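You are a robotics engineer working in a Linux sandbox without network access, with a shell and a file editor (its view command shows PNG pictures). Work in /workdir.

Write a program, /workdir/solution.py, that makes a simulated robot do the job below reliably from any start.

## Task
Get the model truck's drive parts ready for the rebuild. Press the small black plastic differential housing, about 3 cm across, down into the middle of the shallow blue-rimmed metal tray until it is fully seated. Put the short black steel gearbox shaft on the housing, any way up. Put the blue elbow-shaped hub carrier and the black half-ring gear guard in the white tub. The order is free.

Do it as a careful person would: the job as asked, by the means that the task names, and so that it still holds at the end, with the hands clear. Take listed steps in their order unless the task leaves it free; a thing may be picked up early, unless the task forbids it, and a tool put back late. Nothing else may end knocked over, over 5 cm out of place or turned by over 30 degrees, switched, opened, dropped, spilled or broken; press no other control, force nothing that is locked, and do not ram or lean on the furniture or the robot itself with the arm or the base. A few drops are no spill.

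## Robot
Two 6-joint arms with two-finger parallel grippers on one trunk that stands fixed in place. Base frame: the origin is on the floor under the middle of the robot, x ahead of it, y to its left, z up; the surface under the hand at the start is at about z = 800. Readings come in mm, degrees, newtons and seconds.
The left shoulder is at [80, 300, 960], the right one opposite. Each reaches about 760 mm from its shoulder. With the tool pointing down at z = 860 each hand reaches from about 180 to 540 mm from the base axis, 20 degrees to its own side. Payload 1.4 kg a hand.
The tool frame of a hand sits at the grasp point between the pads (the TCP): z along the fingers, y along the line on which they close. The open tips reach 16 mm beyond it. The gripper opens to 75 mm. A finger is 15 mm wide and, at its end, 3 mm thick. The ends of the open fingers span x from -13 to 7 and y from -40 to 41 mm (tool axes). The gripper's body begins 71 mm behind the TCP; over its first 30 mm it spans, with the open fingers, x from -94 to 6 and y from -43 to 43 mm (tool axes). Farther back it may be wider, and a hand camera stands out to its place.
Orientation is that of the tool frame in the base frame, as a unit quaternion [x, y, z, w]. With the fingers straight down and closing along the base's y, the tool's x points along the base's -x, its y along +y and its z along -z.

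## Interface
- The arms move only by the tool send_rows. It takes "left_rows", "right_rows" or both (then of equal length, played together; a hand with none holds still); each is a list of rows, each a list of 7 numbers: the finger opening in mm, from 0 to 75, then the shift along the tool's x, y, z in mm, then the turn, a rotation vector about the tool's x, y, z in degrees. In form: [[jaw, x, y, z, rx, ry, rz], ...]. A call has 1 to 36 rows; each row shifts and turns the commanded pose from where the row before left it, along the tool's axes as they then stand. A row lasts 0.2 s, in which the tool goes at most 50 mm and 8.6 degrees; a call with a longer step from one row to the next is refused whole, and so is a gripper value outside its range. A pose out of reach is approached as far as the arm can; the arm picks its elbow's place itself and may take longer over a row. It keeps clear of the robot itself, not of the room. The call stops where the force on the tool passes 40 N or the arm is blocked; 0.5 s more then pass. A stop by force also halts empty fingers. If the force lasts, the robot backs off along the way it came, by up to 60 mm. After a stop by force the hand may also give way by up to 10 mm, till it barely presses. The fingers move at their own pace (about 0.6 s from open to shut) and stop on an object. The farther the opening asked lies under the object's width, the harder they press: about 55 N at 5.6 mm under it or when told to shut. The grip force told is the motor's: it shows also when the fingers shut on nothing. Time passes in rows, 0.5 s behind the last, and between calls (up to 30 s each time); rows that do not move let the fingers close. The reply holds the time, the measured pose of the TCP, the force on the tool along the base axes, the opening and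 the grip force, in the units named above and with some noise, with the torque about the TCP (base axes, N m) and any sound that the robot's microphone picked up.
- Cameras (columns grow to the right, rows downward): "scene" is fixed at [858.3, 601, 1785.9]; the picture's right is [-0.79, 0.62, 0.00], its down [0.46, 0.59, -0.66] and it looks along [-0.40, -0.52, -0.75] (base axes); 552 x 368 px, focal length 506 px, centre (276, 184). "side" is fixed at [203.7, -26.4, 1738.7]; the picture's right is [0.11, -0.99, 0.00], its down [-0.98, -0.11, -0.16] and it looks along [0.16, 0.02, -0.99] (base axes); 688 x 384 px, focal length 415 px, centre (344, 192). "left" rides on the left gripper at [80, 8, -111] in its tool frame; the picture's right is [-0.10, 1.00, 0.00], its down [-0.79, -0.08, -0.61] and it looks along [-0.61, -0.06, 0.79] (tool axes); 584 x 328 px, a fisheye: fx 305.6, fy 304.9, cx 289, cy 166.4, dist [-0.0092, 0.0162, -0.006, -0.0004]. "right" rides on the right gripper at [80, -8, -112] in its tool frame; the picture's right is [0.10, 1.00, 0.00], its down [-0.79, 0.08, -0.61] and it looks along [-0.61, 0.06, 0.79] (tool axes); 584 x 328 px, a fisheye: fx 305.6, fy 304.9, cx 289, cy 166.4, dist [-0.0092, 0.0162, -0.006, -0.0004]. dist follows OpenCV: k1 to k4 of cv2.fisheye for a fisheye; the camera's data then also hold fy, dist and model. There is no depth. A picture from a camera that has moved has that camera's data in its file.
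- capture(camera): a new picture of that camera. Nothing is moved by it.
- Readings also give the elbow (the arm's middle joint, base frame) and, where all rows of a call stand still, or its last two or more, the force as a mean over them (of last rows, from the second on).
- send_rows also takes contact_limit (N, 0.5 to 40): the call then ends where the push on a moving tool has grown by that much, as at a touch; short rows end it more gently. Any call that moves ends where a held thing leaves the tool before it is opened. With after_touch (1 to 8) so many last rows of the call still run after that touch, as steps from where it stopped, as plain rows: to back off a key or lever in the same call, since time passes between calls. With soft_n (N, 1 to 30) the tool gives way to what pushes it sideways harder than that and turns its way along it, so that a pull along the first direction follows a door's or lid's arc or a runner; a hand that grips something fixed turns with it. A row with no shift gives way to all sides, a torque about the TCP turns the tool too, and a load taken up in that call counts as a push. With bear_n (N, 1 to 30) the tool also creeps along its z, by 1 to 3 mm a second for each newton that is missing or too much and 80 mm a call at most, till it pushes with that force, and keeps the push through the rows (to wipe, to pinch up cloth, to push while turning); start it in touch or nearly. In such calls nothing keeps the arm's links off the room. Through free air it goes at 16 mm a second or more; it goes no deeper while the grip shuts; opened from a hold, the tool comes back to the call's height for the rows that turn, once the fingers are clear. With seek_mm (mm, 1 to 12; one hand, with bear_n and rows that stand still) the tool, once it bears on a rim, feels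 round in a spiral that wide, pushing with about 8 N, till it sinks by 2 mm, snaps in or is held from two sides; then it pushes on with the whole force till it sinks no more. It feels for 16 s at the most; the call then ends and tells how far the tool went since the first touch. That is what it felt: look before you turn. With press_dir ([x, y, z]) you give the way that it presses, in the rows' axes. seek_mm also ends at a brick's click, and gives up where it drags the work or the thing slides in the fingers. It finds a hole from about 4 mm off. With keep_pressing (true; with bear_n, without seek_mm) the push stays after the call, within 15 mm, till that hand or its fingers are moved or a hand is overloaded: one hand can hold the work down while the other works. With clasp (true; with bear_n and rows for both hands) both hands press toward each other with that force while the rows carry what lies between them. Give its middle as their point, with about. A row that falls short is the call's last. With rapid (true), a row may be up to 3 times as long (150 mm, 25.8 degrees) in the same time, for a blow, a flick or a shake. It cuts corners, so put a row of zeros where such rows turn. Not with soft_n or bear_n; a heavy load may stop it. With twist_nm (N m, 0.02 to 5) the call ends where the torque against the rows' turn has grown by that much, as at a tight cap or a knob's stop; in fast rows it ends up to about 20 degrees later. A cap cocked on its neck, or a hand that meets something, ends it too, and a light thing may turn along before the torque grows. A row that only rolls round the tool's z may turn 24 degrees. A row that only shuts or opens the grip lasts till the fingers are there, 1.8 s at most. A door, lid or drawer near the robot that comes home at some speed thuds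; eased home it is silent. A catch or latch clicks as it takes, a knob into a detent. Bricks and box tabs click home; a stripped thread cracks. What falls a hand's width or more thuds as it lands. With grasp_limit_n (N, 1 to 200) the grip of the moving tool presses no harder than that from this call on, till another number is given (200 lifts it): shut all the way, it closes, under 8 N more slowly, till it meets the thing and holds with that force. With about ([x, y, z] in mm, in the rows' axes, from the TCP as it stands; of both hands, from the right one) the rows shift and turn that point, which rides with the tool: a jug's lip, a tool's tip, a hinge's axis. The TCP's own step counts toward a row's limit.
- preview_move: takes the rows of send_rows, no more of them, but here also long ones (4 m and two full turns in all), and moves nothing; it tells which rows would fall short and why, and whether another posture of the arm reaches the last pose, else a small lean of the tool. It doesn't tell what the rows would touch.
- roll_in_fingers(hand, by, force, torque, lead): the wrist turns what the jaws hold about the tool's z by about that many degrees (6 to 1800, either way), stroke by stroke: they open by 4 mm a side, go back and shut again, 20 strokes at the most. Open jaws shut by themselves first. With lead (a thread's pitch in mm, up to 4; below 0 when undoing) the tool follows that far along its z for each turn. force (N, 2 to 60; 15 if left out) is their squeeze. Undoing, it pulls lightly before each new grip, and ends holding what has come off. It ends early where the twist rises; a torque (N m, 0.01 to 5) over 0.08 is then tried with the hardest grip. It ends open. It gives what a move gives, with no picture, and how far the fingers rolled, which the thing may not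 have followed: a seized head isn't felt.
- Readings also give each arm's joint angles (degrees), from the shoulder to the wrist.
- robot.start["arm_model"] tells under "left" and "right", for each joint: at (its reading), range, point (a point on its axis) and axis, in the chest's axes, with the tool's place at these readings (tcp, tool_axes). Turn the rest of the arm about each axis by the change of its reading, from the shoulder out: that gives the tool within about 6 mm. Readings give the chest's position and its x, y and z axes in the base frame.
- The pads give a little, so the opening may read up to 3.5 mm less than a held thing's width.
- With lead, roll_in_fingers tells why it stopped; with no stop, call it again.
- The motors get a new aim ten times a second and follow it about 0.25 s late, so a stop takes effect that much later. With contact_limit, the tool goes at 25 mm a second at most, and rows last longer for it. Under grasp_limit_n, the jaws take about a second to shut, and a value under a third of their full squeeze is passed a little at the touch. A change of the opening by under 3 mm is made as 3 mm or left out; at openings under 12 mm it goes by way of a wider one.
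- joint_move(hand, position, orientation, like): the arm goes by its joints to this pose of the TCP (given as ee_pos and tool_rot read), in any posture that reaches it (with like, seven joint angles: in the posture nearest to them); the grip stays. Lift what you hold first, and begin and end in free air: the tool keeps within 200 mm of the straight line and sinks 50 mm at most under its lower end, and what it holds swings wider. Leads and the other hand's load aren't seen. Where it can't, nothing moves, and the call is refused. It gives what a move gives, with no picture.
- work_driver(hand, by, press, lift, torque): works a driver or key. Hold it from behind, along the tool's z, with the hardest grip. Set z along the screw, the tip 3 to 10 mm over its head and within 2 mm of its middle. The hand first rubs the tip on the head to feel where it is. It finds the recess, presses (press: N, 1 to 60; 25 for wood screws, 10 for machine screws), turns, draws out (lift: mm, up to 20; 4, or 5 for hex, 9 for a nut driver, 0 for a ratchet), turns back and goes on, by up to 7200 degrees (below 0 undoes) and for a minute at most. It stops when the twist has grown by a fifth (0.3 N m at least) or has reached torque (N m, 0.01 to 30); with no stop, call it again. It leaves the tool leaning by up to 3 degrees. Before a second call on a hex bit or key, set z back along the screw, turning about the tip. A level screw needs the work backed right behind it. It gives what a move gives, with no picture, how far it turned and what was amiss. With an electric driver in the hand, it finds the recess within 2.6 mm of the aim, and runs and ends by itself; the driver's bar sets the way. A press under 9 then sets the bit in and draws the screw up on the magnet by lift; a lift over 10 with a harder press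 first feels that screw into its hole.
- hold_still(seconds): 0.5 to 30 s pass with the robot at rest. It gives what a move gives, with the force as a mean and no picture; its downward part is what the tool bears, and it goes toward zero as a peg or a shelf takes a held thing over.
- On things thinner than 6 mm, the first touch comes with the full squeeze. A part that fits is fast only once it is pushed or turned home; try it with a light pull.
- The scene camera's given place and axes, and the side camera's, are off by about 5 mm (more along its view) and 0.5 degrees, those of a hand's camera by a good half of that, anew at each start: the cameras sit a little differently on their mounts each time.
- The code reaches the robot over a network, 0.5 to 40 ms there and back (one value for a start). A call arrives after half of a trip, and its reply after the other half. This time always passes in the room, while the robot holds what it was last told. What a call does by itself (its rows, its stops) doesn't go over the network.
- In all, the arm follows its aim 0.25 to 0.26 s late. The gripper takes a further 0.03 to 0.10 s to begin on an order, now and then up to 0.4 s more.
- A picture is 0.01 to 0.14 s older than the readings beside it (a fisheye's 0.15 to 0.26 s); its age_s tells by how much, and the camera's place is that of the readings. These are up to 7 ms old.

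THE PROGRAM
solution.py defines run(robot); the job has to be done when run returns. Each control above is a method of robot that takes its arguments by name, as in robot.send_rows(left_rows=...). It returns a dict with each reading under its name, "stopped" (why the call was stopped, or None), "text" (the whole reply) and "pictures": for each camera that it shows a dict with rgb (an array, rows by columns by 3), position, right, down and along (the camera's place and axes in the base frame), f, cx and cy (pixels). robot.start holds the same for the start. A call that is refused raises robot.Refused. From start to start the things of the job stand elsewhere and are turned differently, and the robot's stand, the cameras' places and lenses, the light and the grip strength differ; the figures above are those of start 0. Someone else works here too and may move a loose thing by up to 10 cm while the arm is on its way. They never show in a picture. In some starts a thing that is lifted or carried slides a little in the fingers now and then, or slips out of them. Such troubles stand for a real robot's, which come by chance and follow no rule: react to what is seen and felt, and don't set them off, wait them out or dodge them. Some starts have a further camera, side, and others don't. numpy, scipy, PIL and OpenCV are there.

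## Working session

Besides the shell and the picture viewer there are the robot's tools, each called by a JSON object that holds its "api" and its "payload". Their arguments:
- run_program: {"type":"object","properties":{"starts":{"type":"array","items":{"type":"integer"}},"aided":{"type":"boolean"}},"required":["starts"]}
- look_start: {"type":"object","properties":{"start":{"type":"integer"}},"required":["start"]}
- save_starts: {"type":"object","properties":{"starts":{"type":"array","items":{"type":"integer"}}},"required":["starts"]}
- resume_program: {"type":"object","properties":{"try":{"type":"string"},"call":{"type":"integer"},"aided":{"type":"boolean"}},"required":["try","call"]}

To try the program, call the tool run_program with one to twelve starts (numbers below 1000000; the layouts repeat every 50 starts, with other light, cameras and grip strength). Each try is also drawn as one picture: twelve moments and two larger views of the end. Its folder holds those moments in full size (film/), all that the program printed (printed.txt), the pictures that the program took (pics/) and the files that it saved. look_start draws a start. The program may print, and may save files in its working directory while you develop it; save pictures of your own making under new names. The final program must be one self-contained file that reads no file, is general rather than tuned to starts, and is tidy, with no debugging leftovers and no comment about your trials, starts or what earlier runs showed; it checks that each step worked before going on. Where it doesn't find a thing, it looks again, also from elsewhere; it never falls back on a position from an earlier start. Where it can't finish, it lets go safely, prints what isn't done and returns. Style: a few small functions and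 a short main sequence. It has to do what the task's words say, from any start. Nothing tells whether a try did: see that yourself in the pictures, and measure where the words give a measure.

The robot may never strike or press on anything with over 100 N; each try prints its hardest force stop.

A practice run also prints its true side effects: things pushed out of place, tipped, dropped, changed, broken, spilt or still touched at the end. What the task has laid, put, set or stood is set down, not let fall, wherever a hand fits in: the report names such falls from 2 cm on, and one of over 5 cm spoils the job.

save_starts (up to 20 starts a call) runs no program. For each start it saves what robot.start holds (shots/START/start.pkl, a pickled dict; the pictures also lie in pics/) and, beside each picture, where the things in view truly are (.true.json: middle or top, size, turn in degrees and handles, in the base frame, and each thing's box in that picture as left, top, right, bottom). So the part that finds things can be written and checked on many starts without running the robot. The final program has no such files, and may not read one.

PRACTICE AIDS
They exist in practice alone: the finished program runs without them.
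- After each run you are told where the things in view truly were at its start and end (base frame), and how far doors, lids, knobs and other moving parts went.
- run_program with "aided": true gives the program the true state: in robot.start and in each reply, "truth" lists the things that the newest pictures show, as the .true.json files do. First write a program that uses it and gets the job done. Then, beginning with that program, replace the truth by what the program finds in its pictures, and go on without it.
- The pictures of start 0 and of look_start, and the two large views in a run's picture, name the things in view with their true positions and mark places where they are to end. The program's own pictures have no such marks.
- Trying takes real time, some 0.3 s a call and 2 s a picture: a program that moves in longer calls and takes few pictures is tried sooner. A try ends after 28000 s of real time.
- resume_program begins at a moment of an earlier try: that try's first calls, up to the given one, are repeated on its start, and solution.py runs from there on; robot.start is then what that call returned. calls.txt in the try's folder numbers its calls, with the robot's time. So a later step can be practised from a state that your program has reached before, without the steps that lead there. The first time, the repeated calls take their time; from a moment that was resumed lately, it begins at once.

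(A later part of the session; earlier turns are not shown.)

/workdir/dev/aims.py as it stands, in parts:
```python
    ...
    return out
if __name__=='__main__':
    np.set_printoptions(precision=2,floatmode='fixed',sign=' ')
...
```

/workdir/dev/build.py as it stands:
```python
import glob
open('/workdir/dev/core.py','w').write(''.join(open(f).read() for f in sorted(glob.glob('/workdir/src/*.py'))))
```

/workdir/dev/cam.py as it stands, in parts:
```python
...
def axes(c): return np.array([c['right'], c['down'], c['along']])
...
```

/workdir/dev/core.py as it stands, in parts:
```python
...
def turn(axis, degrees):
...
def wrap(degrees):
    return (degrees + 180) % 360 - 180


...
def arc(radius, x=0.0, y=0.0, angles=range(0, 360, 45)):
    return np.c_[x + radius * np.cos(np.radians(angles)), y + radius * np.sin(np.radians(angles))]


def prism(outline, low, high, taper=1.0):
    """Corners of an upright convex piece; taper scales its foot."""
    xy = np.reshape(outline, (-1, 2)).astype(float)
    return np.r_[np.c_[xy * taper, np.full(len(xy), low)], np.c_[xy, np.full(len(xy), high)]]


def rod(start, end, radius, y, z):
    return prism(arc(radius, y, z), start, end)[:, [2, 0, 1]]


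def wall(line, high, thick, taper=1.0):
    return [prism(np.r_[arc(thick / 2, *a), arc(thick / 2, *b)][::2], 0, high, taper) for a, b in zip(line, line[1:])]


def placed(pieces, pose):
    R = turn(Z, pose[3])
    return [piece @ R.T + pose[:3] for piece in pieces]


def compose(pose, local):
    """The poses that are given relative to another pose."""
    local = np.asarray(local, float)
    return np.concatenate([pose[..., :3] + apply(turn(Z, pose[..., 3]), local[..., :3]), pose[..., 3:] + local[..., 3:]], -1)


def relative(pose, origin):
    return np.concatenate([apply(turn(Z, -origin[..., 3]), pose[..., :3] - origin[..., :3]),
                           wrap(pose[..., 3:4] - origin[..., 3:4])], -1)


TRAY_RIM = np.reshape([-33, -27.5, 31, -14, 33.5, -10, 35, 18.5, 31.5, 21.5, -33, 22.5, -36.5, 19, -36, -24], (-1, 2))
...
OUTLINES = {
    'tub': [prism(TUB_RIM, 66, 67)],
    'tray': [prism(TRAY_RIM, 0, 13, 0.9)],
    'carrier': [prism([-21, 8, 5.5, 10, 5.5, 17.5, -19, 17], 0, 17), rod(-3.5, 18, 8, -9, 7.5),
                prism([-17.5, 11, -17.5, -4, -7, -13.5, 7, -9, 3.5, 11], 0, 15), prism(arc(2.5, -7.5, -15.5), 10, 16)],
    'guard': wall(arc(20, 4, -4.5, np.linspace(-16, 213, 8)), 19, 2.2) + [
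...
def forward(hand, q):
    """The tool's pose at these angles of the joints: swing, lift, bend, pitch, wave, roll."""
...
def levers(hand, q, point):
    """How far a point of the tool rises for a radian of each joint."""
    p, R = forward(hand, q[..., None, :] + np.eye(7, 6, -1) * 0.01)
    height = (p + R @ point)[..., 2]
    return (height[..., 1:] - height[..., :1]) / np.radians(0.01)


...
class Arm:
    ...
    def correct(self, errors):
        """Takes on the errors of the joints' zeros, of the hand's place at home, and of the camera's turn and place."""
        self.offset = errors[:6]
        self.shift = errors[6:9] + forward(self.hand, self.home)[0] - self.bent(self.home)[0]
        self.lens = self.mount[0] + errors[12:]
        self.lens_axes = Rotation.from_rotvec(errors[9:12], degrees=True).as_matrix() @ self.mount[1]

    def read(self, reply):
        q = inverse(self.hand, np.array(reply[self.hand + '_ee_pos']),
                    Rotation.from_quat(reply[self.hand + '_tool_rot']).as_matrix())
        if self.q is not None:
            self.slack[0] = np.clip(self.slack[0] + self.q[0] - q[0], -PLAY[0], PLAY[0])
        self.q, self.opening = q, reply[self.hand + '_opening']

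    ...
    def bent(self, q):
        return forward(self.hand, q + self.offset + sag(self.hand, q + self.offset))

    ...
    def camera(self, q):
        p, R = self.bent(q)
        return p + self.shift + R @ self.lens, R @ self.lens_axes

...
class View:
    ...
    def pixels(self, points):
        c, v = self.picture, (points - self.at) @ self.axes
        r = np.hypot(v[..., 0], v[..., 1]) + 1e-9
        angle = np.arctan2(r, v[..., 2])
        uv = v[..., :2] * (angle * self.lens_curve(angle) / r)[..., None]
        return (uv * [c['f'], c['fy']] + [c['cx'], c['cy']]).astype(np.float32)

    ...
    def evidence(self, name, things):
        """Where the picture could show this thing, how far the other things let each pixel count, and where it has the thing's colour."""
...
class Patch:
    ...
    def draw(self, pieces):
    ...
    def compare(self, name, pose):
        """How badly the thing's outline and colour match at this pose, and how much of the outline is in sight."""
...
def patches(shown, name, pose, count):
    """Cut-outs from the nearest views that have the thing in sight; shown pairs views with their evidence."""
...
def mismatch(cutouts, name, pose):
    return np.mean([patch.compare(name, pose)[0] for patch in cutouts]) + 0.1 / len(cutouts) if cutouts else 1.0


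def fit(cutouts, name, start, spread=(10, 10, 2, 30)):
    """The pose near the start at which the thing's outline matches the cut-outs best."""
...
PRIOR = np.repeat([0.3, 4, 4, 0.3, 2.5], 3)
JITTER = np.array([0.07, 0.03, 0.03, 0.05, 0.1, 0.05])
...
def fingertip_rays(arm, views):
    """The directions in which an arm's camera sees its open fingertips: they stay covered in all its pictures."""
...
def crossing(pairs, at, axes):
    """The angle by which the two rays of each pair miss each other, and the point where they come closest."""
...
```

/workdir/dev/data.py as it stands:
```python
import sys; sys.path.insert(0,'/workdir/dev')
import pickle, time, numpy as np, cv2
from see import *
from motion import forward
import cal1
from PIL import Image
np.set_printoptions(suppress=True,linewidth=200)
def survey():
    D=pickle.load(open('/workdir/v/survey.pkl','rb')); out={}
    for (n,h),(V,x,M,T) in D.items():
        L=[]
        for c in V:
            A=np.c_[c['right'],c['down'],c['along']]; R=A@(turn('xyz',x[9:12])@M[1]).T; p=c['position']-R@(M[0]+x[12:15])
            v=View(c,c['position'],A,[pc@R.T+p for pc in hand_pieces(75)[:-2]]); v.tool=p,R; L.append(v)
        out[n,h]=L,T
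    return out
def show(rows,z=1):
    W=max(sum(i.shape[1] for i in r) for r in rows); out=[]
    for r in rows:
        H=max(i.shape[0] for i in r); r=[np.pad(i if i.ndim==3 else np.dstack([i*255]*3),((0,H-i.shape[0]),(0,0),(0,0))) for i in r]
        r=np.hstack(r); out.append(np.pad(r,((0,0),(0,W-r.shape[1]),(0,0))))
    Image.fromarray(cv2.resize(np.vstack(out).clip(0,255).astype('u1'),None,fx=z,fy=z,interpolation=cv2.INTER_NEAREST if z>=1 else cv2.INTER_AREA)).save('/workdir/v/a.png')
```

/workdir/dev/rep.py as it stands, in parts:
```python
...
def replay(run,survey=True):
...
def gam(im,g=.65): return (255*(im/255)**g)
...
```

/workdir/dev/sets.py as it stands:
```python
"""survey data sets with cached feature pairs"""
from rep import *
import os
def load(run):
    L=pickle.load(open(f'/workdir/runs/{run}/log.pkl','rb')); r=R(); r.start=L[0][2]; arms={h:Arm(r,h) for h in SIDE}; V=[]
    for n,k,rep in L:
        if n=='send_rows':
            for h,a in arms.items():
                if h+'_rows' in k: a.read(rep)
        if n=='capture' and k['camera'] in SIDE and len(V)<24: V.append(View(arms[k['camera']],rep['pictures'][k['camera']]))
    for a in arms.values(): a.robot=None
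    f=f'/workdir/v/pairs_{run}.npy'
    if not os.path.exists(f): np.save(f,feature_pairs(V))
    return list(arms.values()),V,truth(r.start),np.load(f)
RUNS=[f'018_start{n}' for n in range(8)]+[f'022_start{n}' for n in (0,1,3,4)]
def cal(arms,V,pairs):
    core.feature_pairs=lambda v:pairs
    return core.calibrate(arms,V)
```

View /workdir/v/a.png

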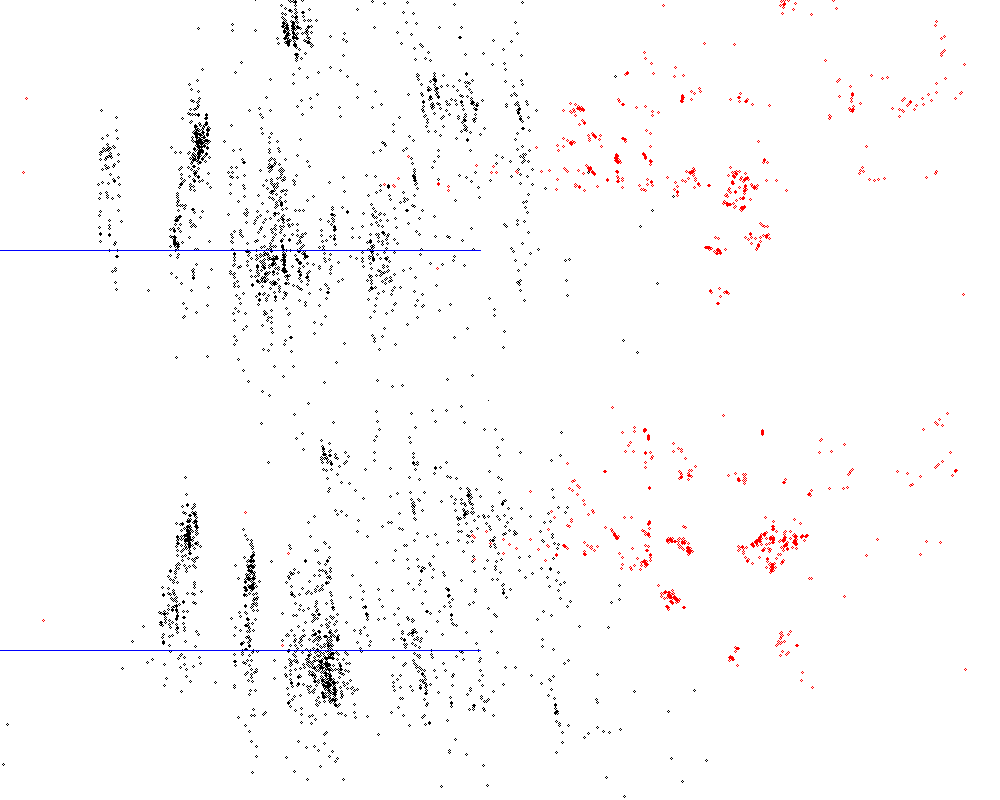

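```bash
cd /workdir; cat > dev/marks.py <<'EOF'
"""per-view landmark rays (to each thing's middle) for all survey sets"""
from sets import *
MID={n:np.r_[np.vstack(p).mean(0)] for n,p in OUTLINES.items()}
def marks(V,T,names=OUTLINES):
    things={n:T[n][:4].copy() for n in T}; out=[]; est={}
    for n in names:
        shown=[(v,v.evidence(n,things)) for v in V]; p=things[n]-[0,0,2,0]
        for k in range(2): p=fit(patches(shown,n,p,8),n,p)
        things[n]=est[n]=p
        for i,s in enumerate(shown):
            c=patches([s],n,p,1)
            if not c or np.linalg.norm(s[0].at-p[:3])>450 or c[0].compare(n,p)[1]<.75: continue
            q=fit(c,n,p,(10,10,.001,.001)); sc=c[0].compare(n,q)[0]
            d=(placed([MID[n]],q)[0]-s[0].at)@s[0].axes
            if sc<.3: out.append((i,n,d/np.linalg.norm(d),np.linalg.norm(d),sc))
    return out,est
if __name__=='__main__':
    out={}
    for run in RUNS:
        arms,V,T,pairs=load(run); cal(arms,V,pairs); m,est=marks(V,T)
        print(run,len(m),*[np.r_[est[n][:3]-T[n][:3]] for n in est])
        tips=np.vstack([fingertip_rays(a,[v for v in V if v.hand==a.hand]) for a in arms])
        miss,_=crossing(pairs,np.array([v.at for v in V]),np.array([v.axes for v in V]))
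        out[run]=dict(arms=arms,q=np.array([v.q for v in V]),hands=[v.hand for v in V],T=T,pairs=pairs[np.abs(miss)<.4],marks=m,tips=tips,est=est)
    pickle.dump(out,open('v/marks.pkl','wb'))
EOF
time python3 dev/marks.py
```

```text
018_start0 70 [-0.8 -1.5 -2.8] [-0.9 -2.  -2.6] [-2.4 -1.2 -1.7] [ 0.  -1.1 -4.2] [-1.8 -0.4 -0.9] [-1.6 -0.9 -2.9]
018_start1 57 [-0.9  0.8 -2.9] [-2.5  0.2 -3.5] [-1.9  0.2 -1.2] [-1.5  1.4 -4.2] [-1.7  0.3 -1.4] [-1.3  1.3 -1.2]
018_start2 57 [ 0.2  0.4 -2.2] [-2.4  0.5 -1.8] [-2.1  0.8  2.2] [-1.5  1.3 -3.7] [-2.2  0.7 -1. ] [-1.7 -0.4  0.3]
018_start3 49 [ 0.3  1.2 -4.3] [-0.4  1.5 -3.9] [-1.1 -0.9  0.4] [-0.8  1.7 -5.1] [-1.6  0.6 -0.7] [ 0.4  0.1 -2.3]
018_start4 64 [-1.3  2.4 -3. ] [-2.1  3.1 -4.7] [-1.6  3.   0.3] [-1.3  3.7 -3.6] [-1.9  1.8 -0.9] [-1.7  2.1 -4.4]
018_start5 59 [-1.2  0.7 -3.4] [-1.9 -0.7 -3.1] [-1.3 -0.9 -0.1] [-1.9  0.6 -5.1] [-1.8 -0.1  1.1] [-1.8  0.3 -2.3]
018_start6 60 [-0.5  0.3 -1.8] [-0.6  0.  -2.9] [ 0.8  0.6 -0.6] [ 0.8  1.3 -4. ] [-0.7  0.9 -1.2] [-0.7 -0.2 -1.6]
018_start7 73 [-0.7 -0.8 -1.5] [-0.4 -1.5 -2.3] [-0.4 -2.2 -0.4] [-0.4 -0.4 -4.6] [-0.6 -0.1 -0.8] [-0.4 -1.5 -2. ]
022_start0 72 [-0.1 -1.1 -3. ] [-0.4 -1.5 -2.6] [-2.2 -0.8 -2.1] [ 0.5 -0.6 -4.5] [-1.5  0.  -1.3] [-1.3 -0.3 -3. ]
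022_start1 58 [-1.1  0.3 -3.2] [-2.8 -0.3 -3.9] [-2.2 -0.2 -1.4] [-1.8  0.8 -4.5] [-1.8 -0.1 -1.9] [-1.3  0.9 -1.4]
022_start3 51 [ 0.1  1.  -4.2] [ 0.4  1.2 -4.6] [-1.  -0.7 -0. ] [-0.2  1.3 -5.9] [-1.5  0.3 -1. ] [-0.1 -0.3 -2.2]
022_start4 68 [ 1.4  1.6 -3.3] [-0.2  3.5 -5.5] [ 0.   2.8 -1.4] [-0.4  3.8 -4.9] [-0.1  1.5 -2.5] [ 0.5  1.6 -5.3]
real	0m56.551s
user	0m56.878s
sys	0m0.427s
```

```bash
cd /workdir; cat > dev/ba.py <<'EOF'
"""global bundle adjustment with truth: which constants of the arm model are off?"""
from marks import *
np.set_printoptions(precision=2)
D=pickle.load(open('v/marks.pkl','rb')); D={k:v for k,v in D.items() if k.startswith('018')}
NAMES=list(OUTLINES)
# globals
G={'flex':(np.array([0,12,3,23,0,0.]),np.array([0,30,30,30,30,30.])),'play':(PLAY.copy(),np.array([0,.3,.3,.3,.3,.3])),
   'mean':(np.zeros(15),np.array([.5,1,1,0,0,0,10,10,10,.5,.5,.5,3,3,3])),'model':(np.zeros(18),np.full(18,5.)),'own':(np.zeros(2),np.array([1.,1])),'f':(np.zeros(1),np.array([.02]))}
def unpack(g,use):
    out={}; i=0
    for k,(m,s) in G.items(): out[k]=m+(g[i:i+len(m)]*s if k in use else 0); i+=len(m)
    return out
NG=sum(len(m) for m,s in G.values())
MIR=np.array([-1,1,1,1,-1,-1,1,-1,1,-1,1,-1,1,-1,1])
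def scale(r,k):
    a=np.arccos(np.clip(r[...,2],-1,1)); s=np.sin(a*(1+k))/np.maximum(np.sin(a),1e-9); return np.concatenate([r[...,:2]*s[...,None],np.cos(a*(1+k))[...,None]],-1)
def resid(d,u,g,sf=0,parts=False):
    def sag(hand,q):
        lever=levers(hand,q,HAND_WEIGHT_AT); own=np.zeros_like(lever); own[...,1]=g['own'][0]*np.cos(np.radians(q[...,1])); own[...,2]=g['own'][1]*np.cos(np.radians(q[...,1]-q[...,2]))
        return -lever*g['flex']*1e-4-np.tanh(lever/8)*g['play']-own
    core.sag=sag
    q=d['q']+u[32:176].reshape(-1,6)*JITTER; at,axes=np.zeros((24,3)),np.zeros((24,3,3)); k=np.zeros(24)
    for i,arm in enumerate(d['arms']):
        own=np.array(d['hands'])==arm.hand; arm.correct(u[15*i:15*i+15]*PRIOR+g['mean']*(MIR if i else 1)); at[own],axes[own]=arm.camera(q[own]); k[own]=g['f'][0]+u[30+i]*sf
    P=d['pairs'].copy(); a,b=P[:,:2].astype(int).T; P[:,2:5]=scale(P[:,2:5],k[a]); P[:,5:]=scale(P[:,5:],k[b])
    miss=crossing(P,at,axes)[0]/.08
    ways=np.vstack([(OPEN_TIPS-arm.lens)@arm.lens_axes for arm in d['arms']])
    tips=np.tile(np.cross(scale(d['tips'],k[[0,0,23,23]]),ways/np.linalg.norm(ways,axis=1,keepdims=True)).ravel()/.002,8)
    W={n:placed([MID[n]+g['model'][3*j:3*j+3]],d['T'][n][:4]+np.r_[u[176+2*j:178+2*j]*.3,0,0])[0] for j,n in enumerate(NAMES)}
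    I=np.array([m[0] for m in d['marks']]); w=np.array([W[m[1]] for m in d['marks']])-at[I]; w=np.einsum('ni,nij->nj',w,axes[I]); dist=np.linalg.norm(w,axis=1,keepdims=True)
    e=(w/dist-scale(np.array([m[2] for m in d['marks']]),k[I]))[:,:2]*dist
    rob=lambda m:np.sign(m)*np.sqrt(2*np.log1p(m**2/2))
    if parts: return rob(miss),e
    return np.r_[rob(np.r_[miss,tips,(e/.4).ravel()]),u]
def solve(use,sf=0,U=None,g=None,iters=5):
    U={k:np.zeros(188) for k in D} if U is None else {k:v.copy() for k,v in U.items()}; g=np.zeros(NG) if g is None else g.copy()
    act=np.concatenate([(s>0)&(k in use) for k,(m,s) in G.items()])
    for it in range(iters):
        H=np.eye(NG); b=-g.copy(); st={}; tot=g@g
        for k,d in D.items():
            u=U[k]; gg=unpack(g,use); r=resid(d,u,gg,sf); tot+=r@r
            Ju=np.array([(resid(d,u+e,gg,sf)-r)/1e-4 for e in np.eye(188)*1e-4]); Jg=np.array([(resid(d,u,unpack(g+e,use),sf)-r)/1e-5 if a else 0*r for e,a in zip(np.eye(NG)*1e-5,act)])
            A=np.linalg.inv(Ju@Ju.T); B=Jg@Ju.T; H+=Jg@Jg.T-B@A@B.T; b+=-Jg@r+B@A@(Ju@r); st[k]=A,B,Ju@r
        dg=np.linalg.solve(H,b); g+=dg
        for k,(A,B,c) in st.items(): U[k]+=-A@(c+B.T@dg)
    gg=unpack(g,use); e=np.vstack([resid(d,U[k],gg,sf,True)[1] for k,d in D.items()])
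    print(use,sf,'cost',round(tot),'marks mad',np.median(np.abs(e),0)*1.48,'\n',{k:v.round(3).tolist() for k,v in gg.items() if k in use})
    E=np.array([np.r_[U[k][15*i:15*i+15]*PRIOR*(MIR if i else 1),U[k][30+i]*sf*100] for k in D for i in (0,1)]); print(' mean',E.mean(0),'\n  std',E.std(0),'\n jit',np.array([U[k][32:176].reshape(-1,6)*JITTER for k in D]).reshape(-1,6).std(0))
    return U,g
if __name__=='__main__':
    U={}
    for k,d in D.items():
        u=np.zeros(188)
        for i,a in enumerate(d['arms']):
            u[15*i:15*i+15]=np.r_[a.offset,a.shift-forward(a.hand,a.home)[0]+a.bent(a.home)[0],Rotation.from_matrix(a.lens_axes@a.mount[1].T).as_rotvec(degrees=True),a.lens-a.mount[0]]/PRIOR
        U[k]=u
    U,g=solve(['model'],0,U,iters=10); pickle.dump((U,g),open('v/ba0.pkl','wb'))
    U1,g1=solve(['model','mean','flex','play'],0,U,g); pickle.dump((U1,g1),open('v/ba1.pkl','wb'))
    solve(['model','mean','flex','play','own','f'],0,U1,g1)
    solve(['model','mean','flex','play','own','f'],.01,U1,g1)
EOF
time python3 dev/ba.py
```

```text
['model'] 0 cost 24517 marks mad [0.56 0.69] 
 {'model': [-0.179, 0.227, -7.119, -23.897, 15.677, 91.836, 1.184, -0.592, -4.968, -4.878, 10.311, 68.858, 0.513, -0.142, -5.514, -0.459, 0.616, -6.807]}
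 mean [-0.15 -0.08  0.12  0.18  0.62 -0.26  1.08  0.24 -5.1   0.   -0.16 -0.04 -0.18 -0.23  0.9   0.  ] 
  std [0.27 0.24 0.28 2.38 1.01 2.9  0.77 0.98 0.98 0.12 0.19 0.24 2.03 1.27 1.8  0.  ] 
 jit [0.06 0.03 0.02 0.05 0.08 0.04]
['model', 'mean', 'flex', 'play'] 0 cost 25108 marks mad [0.54 0.59] 
 {'flex': [0.0, 10.018, -6.847, 37.752, -11.652, 4.095], 'play': [0.13, 0.086, 0.044, 0.138, 0.298, 0.652], 'mean': [-0.157, -0.134, 0.318, 0.0, 0.0, 0.0, 0.775, 0.409, 11.856, 0.006, -0.204, -0.04, -0.248, -0.217, 0.907], 'model': [0.241, 0.084, 10.503, 4.323, -3.039, -55.484, 1.244, -0.762, 12.626, 2.684, -3.056, 6.848, 0.873, -0.044, 12.087, -0.543, 0.801, 10.76]}
 mean [-0.01  0.    0.01  0.13  0.62 -0.26  0.32 -0.08  0.5  -0.    0.01 -0.    0.12 -0.02  0.11  0.  ] 
  std [0.32 0.28 0.32 2.41 1.02 2.91 1.02 1.31 1.   0.12 0.19 0.24 2.04 1.27 1.79 0.  ] 
 jit [0.05 0.03 0.03 0.05 0.08 0.04]
['model', 'mean', 'flex', 'play', 'own', 'f'] 0 cost 22250 marks mad [0.37 0.44] 
 {'flex': [0.0, -13.176, 28.187, 27.649, -12.31, 3.261], 'play': [0.13, 0.146, -0.001, 0.125, 0.312, 0.547], 'mean': [-0.185, -0.52, -0.494, 0.0, 0.0, 0.0, 1.212, 0.13, -14.976, -0.001, -0.19, -0.045, -0.135, -0.218, 0.717], 'model': [-0.088, 0.216, -16.737, -6.808, 6.005, 84.766, 1.123, -0.542, -14.466, 0.337, -0.711, -18.262, 0.506, 0.013, -14.971, -0.325, 0.62, -16.224], 'own': [0.699, 0.167], 'f': [-0.002]}
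 mean [-0.01  0.    0.    0.35  0.62 -0.27  0.34 -0.08  0.25 -0.    0.01 -0.    0.13 -0.02  0.1   0.  ] 
  std [0.26 0.23 0.29 2.38 1.02 2.91 0.76 1.04 0.9  0.12 0.19 0.25 2.02 1.28 1.8  0.  ] 
 jit [0.05 0.03 0.02 0.05 0.08 0.04]
['model', 'mean', 'flex', 'play', 'own', 'f'] 0.01 cost 22202 marks mad [0.38 0.44] 
 {'flex': [0.0, -13.898, 29.115, 27.026, -12.811, 3.048], 'play': [0.13, 0.157, 0.01, 0.126, 0.312, 0.521], 'mean': [-0.188, -0.513, -0.502, 0.0, 0.0, 0.0, 1.243, 0.12, -14.892, -0.001, -0.189, -0.046, -0.135, -0.221, 0.72], 'model': [-0.141, 0.16, -16.69, -6.866, 5.501, 84.364, 1.159, -0.526, -14.396, 0.271, -0.666, -18.168, 0.506, 0.0, -14.886, -0.324, 0.59, -16.138], 'own': [0.72, 0.193], 'f': [-0.003]}
 mean [-0.01  0.    0.    0.36  0.62 -0.27  0.33 -0.08  0.24 -0.    0.01 -0.    0.12 -0.02  0.1   0.05] 
  std [0.27 0.22 0.29 2.39 1.02 2.91 0.84 1.01 0.94 0.12 0.19 0.25 2.04 1.28 1.86 0.17] 
 jit [0.05 0.03 0.02 0.05 0.08 0.04]
real	1m39.046s
user	1m54.760s
sys	0m0.304s
```

```bash
cd /workdir; python3 - <<'EOF'
s=open('dev/ba.py').read()
s=s.replace("def resid(d,u,g,sf=0,parts=False):","def resid(d,u,g,sf=0,parts=False,W8=None):")
s=s.replace("    return np.r_[rob(np.r_[miss,tips,(e/.4).ravel()]),u]","    m=np.r_[miss,tips,(e/.4).ravel()]\n    if W8 is None: return 1/np.sqrt(1+m**2/2),np.sum(rob(m)**2)+u@u\n    return np.r_[m*W8,u]")
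s=s.replace("r=resid(d,u,gg,sf); tot+=r@r","W8,c=resid(d,u,gg,sf); r=resid(d,u,gg,sf,W8=W8); tot+=c")
s=s.replace("resid(d,u+e,gg,sf)","resid(d,u+e,gg,sf,W8=W8)").replace("unpack(g+e,use),sf)","unpack(g+e,use),sf,W8=W8)")
s=s.replace("'model':(np.zeros(18),np.full(18,5.))","'model':(np.zeros(18),np.full(18,.5))")
s=s.replace("U,g=solve(['model'],0,U,iters=10)","U,g=solve(['model'],0,U,iters=12)").replace("iters=5","iters=8")
s=s.replace("    solve(['model','mean','flex','play','own','f'],0,U1,g1)\n    solve(['model','mean','flex','play','own','f'],.01,U1,g1)","    solve(['model','mean'],0,U,g)\n    U2,g2=solve(['model','mean','flex','play','own','f'],0,U1,g1); pickle.dump((U2,g2),open('v/ba2.pkl','wb'))")
open('dev/ba.py','w').write(s)
EOF
time python3 dev/ba.py
```

```text
['model'] 0 cost 19068 marks mad [0.27 0.29] 
 {'model': [-0.043, 0.126, -0.324, 0.92, -0.034, -1.005, 1.037, -0.486, 1.586, 0.225, -0.786, -1.702, 0.514, -0.089, 1.189, -0.326, 0.625, -0.115]}
 mean [-0.17 -0.03  0.12  0.16  0.66 -0.25  0.97  0.28  1.49 -0.   -0.16 -0.04 -0.17 -0.24  0.9   0.  ] 
  std [0.27 0.21 0.27 2.36 1.01 2.9  0.57 1.02 0.97 0.12 0.19 0.25 2.03 1.27 1.8  0.  ] 
 jit [0.05 0.03 0.03 0.05 0.08 0.04]
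['model', 'mean', 'flex', 'play'] 0 cost 19019 marks mad [0.28 0.29] 
 {'flex': [0.0, 9.555, -6.845, 36.594, -13.291, 4.0], 'play': [0.13, 0.069, 0.068, 0.137, 0.295, 0.64], 'mean': [-0.181, -0.11, 0.326, 0.0, 0.0, 0.0, 1.0, 0.342, 1.411, 0.001, -0.196, -0.045, -0.119, -0.239, 0.968], 'model': [-0.025, 0.123, -0.282, 0.92, -0.032, -0.949, 1.034, -0.484, 1.663, 0.215, -0.783, -1.652, 0.503, -0.075, 1.265, -0.322, 0.62, -0.048]}
 mean [-0.   -0.    0.    0.09  0.66 -0.26  0.01  0.    0.02  0.   -0.   -0.   -0.   -0.01  0.04  0.  ] 
  std [0.27 0.22 0.28 2.38 1.02 2.91 0.58 1.03 0.96 0.12 0.19 0.25 2.03 1.27 1.8  0.  ] 
 jit [0.05 0.03 0.02 0.05 0.08 0.04]
['model', 'mean'] 0 cost 19048 marks mad [0.27 0.29] 
 {'mean': [-0.178, -0.026, 0.147, 0.0, 0.0, 0.0, 0.98, 0.274, 1.562, -0.002, -0.164, -0.051, -0.151, -0.253, 0.867], 'model': [-0.04, 0.117, -0.265, 0.916, -0.033, -0.943, 1.041, -0.485, 1.644, 0.221, -0.786, -1.64, 0.52, -0.092, 1.253, -0.33, 0.628, -0.053]}
 mean [-0.   -0.    0.    0.14  0.66 -0.25  0.01  0.    0.02 -0.   -0.   -0.   -0.   -0.01  0.04  0.  ] 
  std [0.27 0.22 0.27 2.36 1.01 2.9  0.58 1.02 0.97 0.12 0.19 0.25 2.03 1.27 1.8  0.  ] 
 jit [0.06 0.03 0.03 0.05 0.08 0.04]
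['model', 'mean', 'flex', 'play', 'own', 'f'] 0 cost 18941 marks mad [0.27 0.29] 
 {'flex': [0.0, -9.835, 22.83, 26.713, -13.404, 3.459], 'play': [0.13, 0.114, 0.033, 0.129, 0.309, 0.572], 'mean': [-0.198, -0.452, -0.246, 0.0, 0.0, 0.0, 1.402, 0.159, 1.495, -0.005, -0.185, -0.049, 0.001, -0.241, 0.792], 'model': [-0.043, 0.154, -0.375, 0.967, -0.083, -0.948, 1.003, -0.422, 1.713, 0.273, -0.772, -1.737, 0.431, -0.037, 1.307, -0.258, 0.559, 0.037], 'own': [0.591, 0.258], 'f': [-0.002]}
 mean [-0.   -0.   -0.    0.28  0.65 -0.27  0.02  0.    0.02 -0.   -0.   -0.    0.   -0.01  0.03  0.  ] 
  std [0.27 0.21 0.29 2.37 1.02 2.91 0.6  1.02 0.97 0.12 0.19 0.25 2.01 1.28 1.8  0.  ] 
 jit [0.05 0.03 0.02 0.05 0.08 0.04]
real	2m32.032s
user	2m49.547s
sys	0m0.534s
```

```bash
cd /workdir; cat > dev/exact.py <<'EOF'
"""views with cameras from the truth bundle adjustment -> v/exact.pkl: {(set,name):[(view,pose)]} as patches"""
from ba import *
U,g=pickle.load(open('v/ba0.pkl','rb'))
out={n:[] for n in OUTLINES}; CAL={}
def add(V,T,tag,names,close=False):
    things={n:T[n][:4] for n in T}
    for n in names:
        P=[]
        for v in V:
            c=patches([(v,v.evidence(n,things))],n,things[n],1)
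            if c and np.linalg.norm(v.at-things[n][:3])<(430 if n in('tub','tray') else 340) and c[0].compare(n,things[n])[1]>.6:
                p=c[0]; p.rgb=cv2.remap(v.picture['rgb'],cv2.resize(v.pixels(p.points),(160,160)),None,cv2.INTER_CUBIC); p.close=close; p.points=None; P.append(p)
        if P: out[n].append((tag,things[n].copy(),P))
for run in D:
    arms,V,T,pairs=load(run); u=U[run]; CAL[run[-1]]=u[:30].reshape(2,15)*PRIOR
    for a,e in zip(arms,CAL[run[-1]]): a.correct(e)
    A={a.hand:a for a in arms}
    for v,j in zip(V,u[32:176].reshape(-1,6)*JITTER): v.at,v.axes=A[v.hand].camera(v.q+j)
    add(V,T,run,OUTLINES)
pickle.dump(CAL,open('v/truecal.pkl','wb'))
for n in (0,1,3,4):
    arms,V,notes=replay(f'022_start{n}')
    for a,e in zip(arms.values(),CAL[str(n)]): a.correct(e)
    for i,k in notes:
        if k['kind']=='refit':
            v=V[i]; v.at,v.axes=arms[v.hand].camera(v.q); t=v.T[k['name']]
            if abs(t[2]-800)<.6 and t[4]<1 and v.opening>16: add([v],v.T,f'{n}/{i}',[k['name']],True)
print({n:(len(v),sum(len(s[2]) for s in v)) for n,v in out.items()})
pickle.dump(out,open('v/exact.pkl','wb'))
EOF
time python3 dev/exact.py
cat > dev/learn2.py <<'EOF'
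from rep import *
E=pickle.load(open('/workdir/v/exact.pkl','rb'))
def hexrod(x0,x1,r,y,z): return rod(x0,x1,r,y,z)
MODELS={
 'housing':([-10.4,-5.4,14.5,-5.6,10.8,7.7,-10.4,3.8,12, -10.3,-8.3,5,12, -15.9,-2.9,-7.7,-4.8,-3,8,-14.7,5.8,5, 2.5,7.6,11.5],
   lambda w:[prism(w[:8],0,w[8]),prism(arc(1.7,*w[9:11]),*w[11:13]),prism(w[13:21],0,w[21]),prism(arc(1.7,*w[22:24]),0,w[24])]),
 'shaft':([-13.2,-3.4,5,-15.3,15.8,2,9.3,12.1,3.8,0,5,0,5,0,6],lambda w:[rod(*w[0:3],*w[9:11]),rod(*w[3:6],*w[11:13]),rod(*w[6:9],*w[13:15])]),
 'guard':([20,4,-4.5,-16/4,213/4,19,2.2, -25,-21,-21,9.5,-11,19,1,20,4,-0.5,6, 3,19.5,16,11,22,-10,0,0,9.5],
   lambda w:wall(arc(*w[:3],np.linspace(*4*w[3:5],8)),*w[5:7])+[prism(w[7:17],0,w[17]),prism(w[18:26],0,w[26])]),
 'carrier':([-21,8,5.5,10,5.5,17.5,-19,17,17, -3.5,18,8,-9,7.5, -17.5,11,-17.5,-4,-7,-13.5,7,-9,3.5,11,15, -7.5,-15.5,10,16],
   lambda w:[prism(w[:8],0,w[8]),rod(*w[9:14]),prism(w[14:24],0,w[24]),prism(arc(2.5,*w[25:27]),*w[27:29])]),
 'tray':([*TRAY_RIM.ravel(),13,18],lambda w:[prism(w[:16],0,w[16],w[17]/20)]),
 'tub':([57,67],lambda w:[prism(arc(w[0],angles=range(0,360,15)),w[1]-1,w[1])]),
}
def sheet(name,poses,count=9,far=False):
    S=E[name]; al=sorted([(np.linalg.norm(p.at-s[1][:3]),i,j) for i,s in enumerate(S) for j,p in enumerate(s[2])]); al=al[:count*2:2] if not far else al[::len(al)//count][:count]; rows=[[],[]]
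    for _,i,j in al:
        p=S[i][2][j]; im=gam(p.rgb).astype('u1'); pcs=placed(OUTLINES[name],poses[i])
        for pc in pcs:
            v=(pc-p.at)@p.axes; uv=((v[:,:2]/v[:,2:]*p.f+p.half)+.5)*160/(2*p.half+1); cv2.polylines(im,[cv2.convexHull(uv.astype(np.int32))],True,(255,0,0),1)
        rows[0].append(im); rows[1].append(cv2.resize(.5+(p.seen-p.draw(pcs))*p.free/2,(160,160)))
    return rows
def learn(name,iters=5):
    w,f=MODELS[name]; w=np.array(w,float); w0=w.copy(); S=E[name]; true=np.array([s[1] for s in S]); poses=true.copy()
    def res(w):
        pcs=f(w); return np.concatenate([((p.draw(placed(pcs,pose))-p.seen)*p.free).ravel()*(.6 if p.close else 1) for s,pose in zip(S,poses) for p in s[2]]+[(w-w0)/3*3])
    for it in range(iters):
        OUTLINES[name]=f(w)
        poses=np.array([fit(s[2],name,t,(3,3,.001,10)) for s,t in zip(S,true)])
        loc=relative(poses,true); m=loc.mean(0)*[1,1,0,name!='tub']; poses=compose(poses,-m)
        for k in range(2):
            e=res(w); J=np.array([(res(w+d)-res(w-d)) for d in np.eye(len(w))*.5]); w+=np.linalg.solve(J@J.T,-J@e)
        print(round(e@e),m,end=' ')
    OUTLINES[name]=f(w); print('\n',name,w.round(1).tolist())
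    free=np.array([fit(s[2],name,t,(10,10,5,30)) for s,t in zip(S,true)]); e=relative(free,true); c=np.array([s[2][0].close for s in S])
    print('  survey 4dof',e[~c].mean(0),e[~c].std(0))
    fixed=np.array([fit(s[2],name,t,(10,10,.001,30)) for s,t in zip(S,true)])
    for s,p,t in zip(S,fixed,true):
        if s[2][0].close: d=t[:3]-s[2][0].at; a=np.degrees(np.arctan2(d[1],d[0])); print('   ',s[0],'view %.0f'%np.degrees(np.arctan2(np.hypot(*d[:2]),-d[2])),turn(Z,-a)@(p-t)[:3],round(wrap(p[3]-t[3]),1),'%.2f'%mismatch(s[2],name,p))
    pickle.dump(w,open(f'/workdir/v/w_{name}.pkl','wb'))
    return sheet(name,poses)
if __name__=='__main__':
    rows=[]
    for k in sys.argv[1:]: rows+=learn(k)
    show(rows)
EOF
time python3 dev/learn2.py shaft housing tray
```

```text
{'tub': (8, 57), 'tray': (8, 112), 'carrier': (21, 79), 'guard': (18, 34), 'housing': (16, 77), 'shaft': (20, 81)}
1298 [ 0.   0.8 -0.   0.6] 1158 [ 0.   0.1 -0.   0.4] 1142 [-0.   0.   0.   0.1] 1131 [-0.   0.   0.   0.1] 1128 [-0.   0.   0.   0.1] 
 shaft [-13.2, -3.6, 4.7, -15.3, 16.1, 1.2, 9.6, 12.1, 2.4, 0.7, 5.0, 0.8, 4.3, 0.8, 8.3]
  survey 4dof [-0.4 -0.2  0.1 -0.2] [0.2 0.2 0.6 0.3]
    0/40 view 32 [-0.6  0.6  0. ] -0.8 0.13
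    0/41 view 38 [-0.4  0.7  0. ] -1.0 0.14
    0/46 view 38 [ 0.3 -0.6  0. ] 0.4 0.14
    0/47 view 45 [ 0.5 -0.   0. ] 0.3 0.13
    1/46 view 49 [ 1.  -0.1  0. ] 0.6 0.14
    1/47 view 59 [ 0.7 -0.2 -0. ] 0.0 0.19
    3/42 view 23 [ 0.5 -0.2 -0. ] 0.0 0.14
    3/43 view 26 [ 0.5 -1.5  0. ] 0.1 0.14
    3/48 view 40 [ 0.4 -0.6  0. ] 0.2 0.13
    3/49 view 47 [ 0.5 -0.6  0. ] -0.3 0.13
    4/60 view 46 [-0.6 -0.3 -0. ] 0.4 0.14
    4/61 view 56 [-1.1 -0.1 -0. ] 1.5 0.15
2053 [-0.1 -0.2  0.  -0.7] 1952 [ 0.  -0.   0.   0.2] 1946 [ 0. -0.  0. -0.] 1940 [ 0. -0.  0. -0.] 1944 [ 0.  0.  0. -0.] 
 housing [-10.4, -4.6, 13.7, -5.6, 10.4, 6.6, -9.6, 1.7, 13.5, -10.3, -8.5, 6.5, 11.5, -15.2, -3.1, -7.2, -3.8, 0.2, 7.3, -14.4, 5.2, 6.7, 3.5, 6.8, 11.3]
  survey 4dof [ 0.7  0.1  0.4 -0.6] [0.2 0.2 0.7 0.3]
    0/32 view 36 [ 1.4  0.1 -0. ] 1.5 0.14
    0/33 view 44 [ 2.1  1.4 -0. ] -1.5 0.18
    1/38 view 46 [ 0.9 -0.4  0. ] 1.4 0.15
    1/39 view 59 [ 0.2 -0.4 -0. ] 2.6 0.17
    3/34 view 36 [ 0.7  0.1 -0. ] 1.4 0.13
    3/35 view 44 [ 0.6  0.2 -0. ] -0.7 0.17
    4/52 view 47 [ 0.9 -0.   0. ] -0.0 0.12
    4/53 view 57 [ 0.8 -0.1 -0. ] -0.0 0.12
25443 [ 1.2 -0.3 -0.   0.2] 25232 [-0. -0. -0.  0.] 25189 [-0. -0. -0. -0.] 25186 [ 0. -0. -0. -0.] 25183 [ 0. -0. -0.  0.] 
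 tray [-29.6, -28.3, 29.1, -15.4, 35.5, -8.5, 37.2, 16.6, 31.0, 22.3, -30.4, 23.0, -36.3, 16.9, -36.1, -23.6, 11.8, 18.2]
  survey 4dof [-0.1  0.1 -0.3 -0. ] [0.3 0.3 0.4 0.4]
real	0m17.037s
user	0m16.163s
sys	0m0.755s

real	0m19.652s
user	0m21.530s
sys	0m1.303s
```

View /workdir/v/a.png

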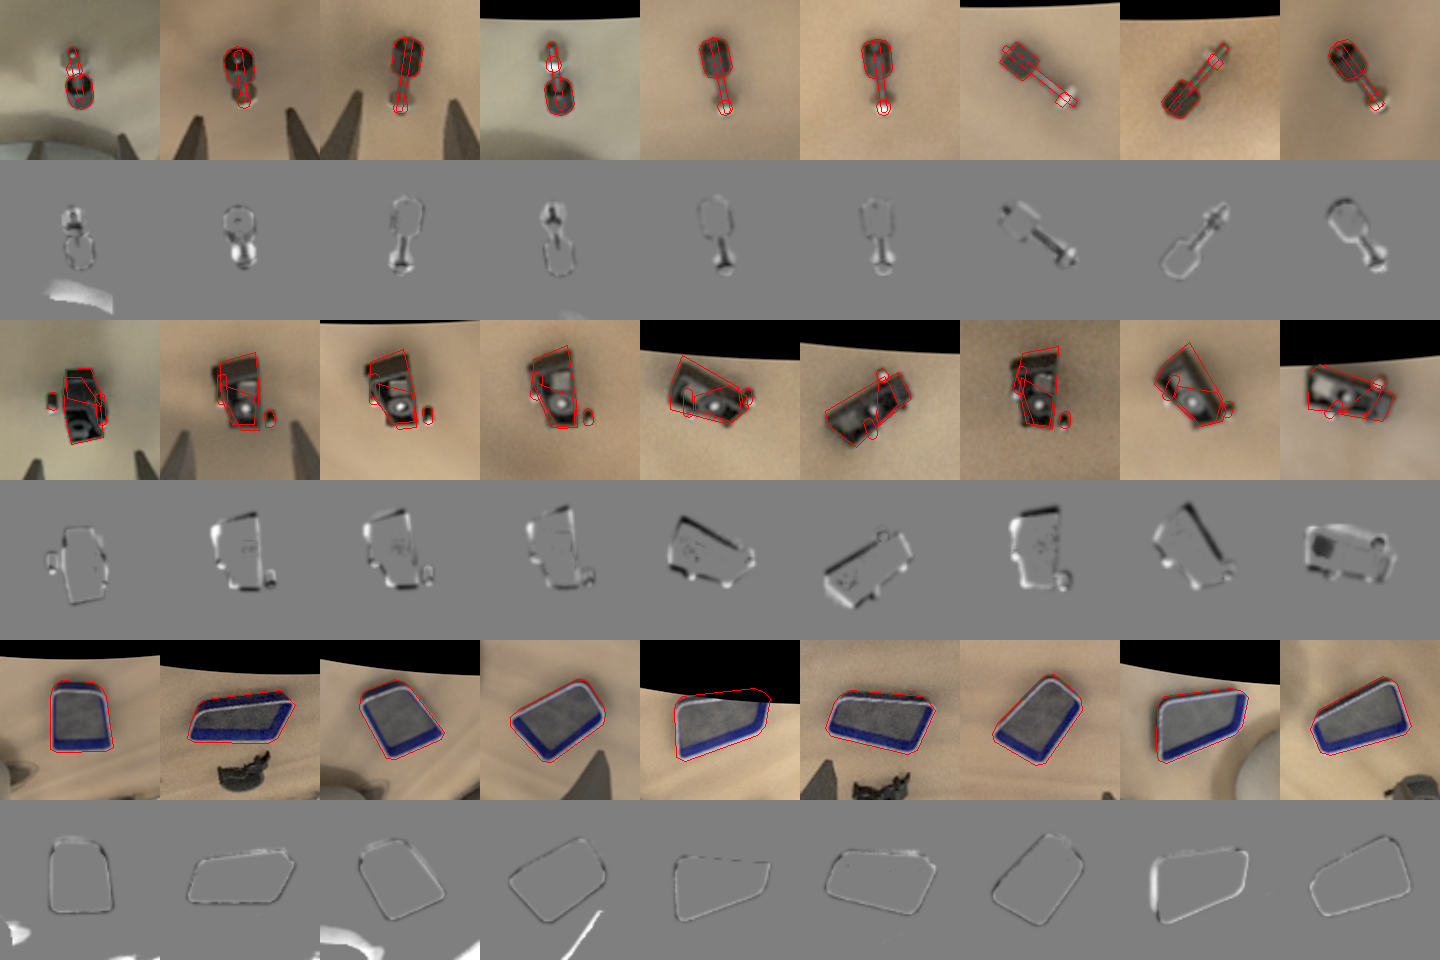

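```bash
cd /workdir; python3 - <<'EOF'
s=open('dev/learn2.py').read()
i=s.index(" 'housing':"); j=s.index(" 'shaft':")
s=s[:i]+""" 'housing':([-10.4,-4.6,13.7,-5.6,10.4,6.6,-9.6,1.7, -10.4,-4.6,12,13.7,-5.6,12,10.4,6.6,12,-9.6,2.7,12, -10.3,-8.5,6.5,11.5, -15.2,-3.1,-7.2,-3.8,0.2,7.3,-14.4,5.2,6.7, 3.5,6.8,11.3, 12,8,4,0,-6,4],
   lambda w:[np.r_[prism(w[:8],0,0)[:4],w[8:20].reshape(4,3),w[36:42].reshape(2,3)],prism(arc(1.7,*w[20:22]),*w[22:24]),prism(w[24:32],0,w[32]),prism(arc(1.7,*w[33:35]),0,w[35])]),
"""+s[j:]
open('dev/learn2.py','w').write(s)
EOF
time python3 dev/learn2.py housing carrier guard; cp v/a.png v/b.png; python3 dev/learn2.py tub | tail -2
```

```text
1510 [-0.1  0.   0.   0.3] 1331 [ 0.2  0.   0.  -0.3] 1313 [ 0.1  0.   0.  -0.1] 1311 [0. 0. 0. 0.] 1313 [0. 0. 0. 0.] 
 housing [-11.9, -3.4, 13.0, -4.4, 7.7, 7.8, -9.7, 1.9, -10.1, -5.1, 13.4, 15.9, -6.5, 12.4, 12.4, 5.3, 12.8, -11.2, 4.6, 10.9, -10.1, -8.5, 6.9, 11.4, -14.9, -3.0, -7.2, -3.2, 0.2, 7.2, -14.0, 5.3, 6.2, 3.1, 6.5, 12.1, 10.6, 9.1, 3.5, 0.0, -5.6, 3.9]
  survey 4dof [0.2 0.1 0.1 0.1] [0.2 0.3 0.7 0.3]
    0/32 view 36 [1.  0.1 0. ] -0.3 0.12
    0/33 view 44 [1.4 1.1 0. ] -0.8 0.13
    1/38 view 46 [ 0.1 -0.2  0. ] -0.8 0.13
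    1/39 view 59 [-0.5 -0.4  0. ] -0.9 0.14
    3/34 view 36 [0.3 0.  0. ] -0.2 0.12
    3/35 view 44 [-0.  -0.1  0. ] -0.2 0.13
    4/52 view 47 [ 0.2  0.1 -0. ] 0.9 0.12
    4/53 view 57 [ 0.4  0.  -0. ] 1.0 0.12
6813 [ 0.6  1.1  0.  -0. ] 6313 [-0.  -0.2  0.  -0.2] 6296 [ 0.  -0.   0.  -0.1] 6293 [ 0.  -0.   0.  -0.1] 6291 [-0.   0.   0.  -0.2] 
 carrier [-19.8, 8.9, 3.9, 9.2, 5.8, 17.1, -17.8, 17.0, 18.9, -3.5, 18.4, 7.4, -8.3, 8.3, -15.0, 10.7, -15.5, -3.3, -6.0, -10.8, 7.4, -6.6, 1.5, 10.3, 17.4, -6.8, -14.1, 10.4, 17.9]
  survey 4dof [ 0.4 -1.1  0.6 -0.5] [0.3 0.3 0.4 0.4]
    0/28 view 39 [ 0.1  1.  -0. ] 0.7 0.14
    0/29 view 47 [ 0.1  0.7 -0. ] 0.5 0.17
    1/34 view 45 [-0.4  0.8 -0. ] -1.3 0.13
    1/35 view 56 [-2.   1.1 -0. ] 0.0 0.15
    3/28 view 47 [0.4 1.6 0. ] -0.2 0.13
    3/29 view 58 [1.8 0.7 0. ] -0.5 0.13
    3/30 view 48 [2.  1.6 0. ] 0.1 0.14
    3/31 view 59 [1.7 1.7 0. ] 0.1 0.14
    3/32 view 48 [2.4 1.7 0. ] 0.1 0.13
    3/33 view 59 [1.3 1.5 0. ] -0.2 0.14
    4/46 view 25 [-0.4  1.7  0. ] 0.3 0.13
    4/48 view 42 [ 0.5 -1.3 -0. ] -0.8 0.13
    4/49 view 49 [-1.   1.4 -0. ] 0.8 0.16
9352 [ 0.6 -0.1 -0.  -0.5] 9207 [ 0.2  0.  -0.  -0.3] 9182 [ 0.1  0.  -0.   0. ] 9175 [ 0.  0. -0. -0.] 9173 [ 0.  0. -0.  0.] 
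 guard [19.6, 4.5, -5.7, -3.1, 52.2, 17.0, 2.6, -24.3, -20.9, -20.3, 10.2, -11.4, 19.2, 1.4, 20.5, 4.3, -0.5, 2.5, 3.3, 19.9, 16.3, 11.6, 21.7, -8.2, -0.3, 1.1, 8.4]
  survey 4dof [-0.6 -0.  -0.9 -0.2] [0.6 0.9 1.2 0.6]
    0/24 view 49 [-0.4 -4.1  0. ] 0.7 0.14
    0/25 view 59 [ 0.  -2.2  0. ] 2.5 0.23
    1/24 view 44 [-0.7  1.1  0. ] 0.4 0.13
    1/25 view 52 [-0.7  1.5 -0. ] 0.5 0.14
    1/30 view 37 [ 2.6 -0.1  0. ] -1.2 0.14
    1/31 view 45 [2.9 0.1 0. ] -2.9 0.16
    3/24 view 50 [-1.8  2.  -0. ] -0.8 0.12
    3/25 view 60 [-2.3  1.2  0. ] -2.3 0.13
    4/24 view 45 [1.4 2.8 0. ] 1.4 0.14
    4/25 view 51 [-0.9  2.5  0. ] 2.7 0.13
 tub [57.3, 66.7]
  survey 4dof [-0.   0.  -0.2  2.3] [0.4 0.6 0.6 6. ]
real	0m28.961s
user	0m30.370s
sys	0m1.766s
```

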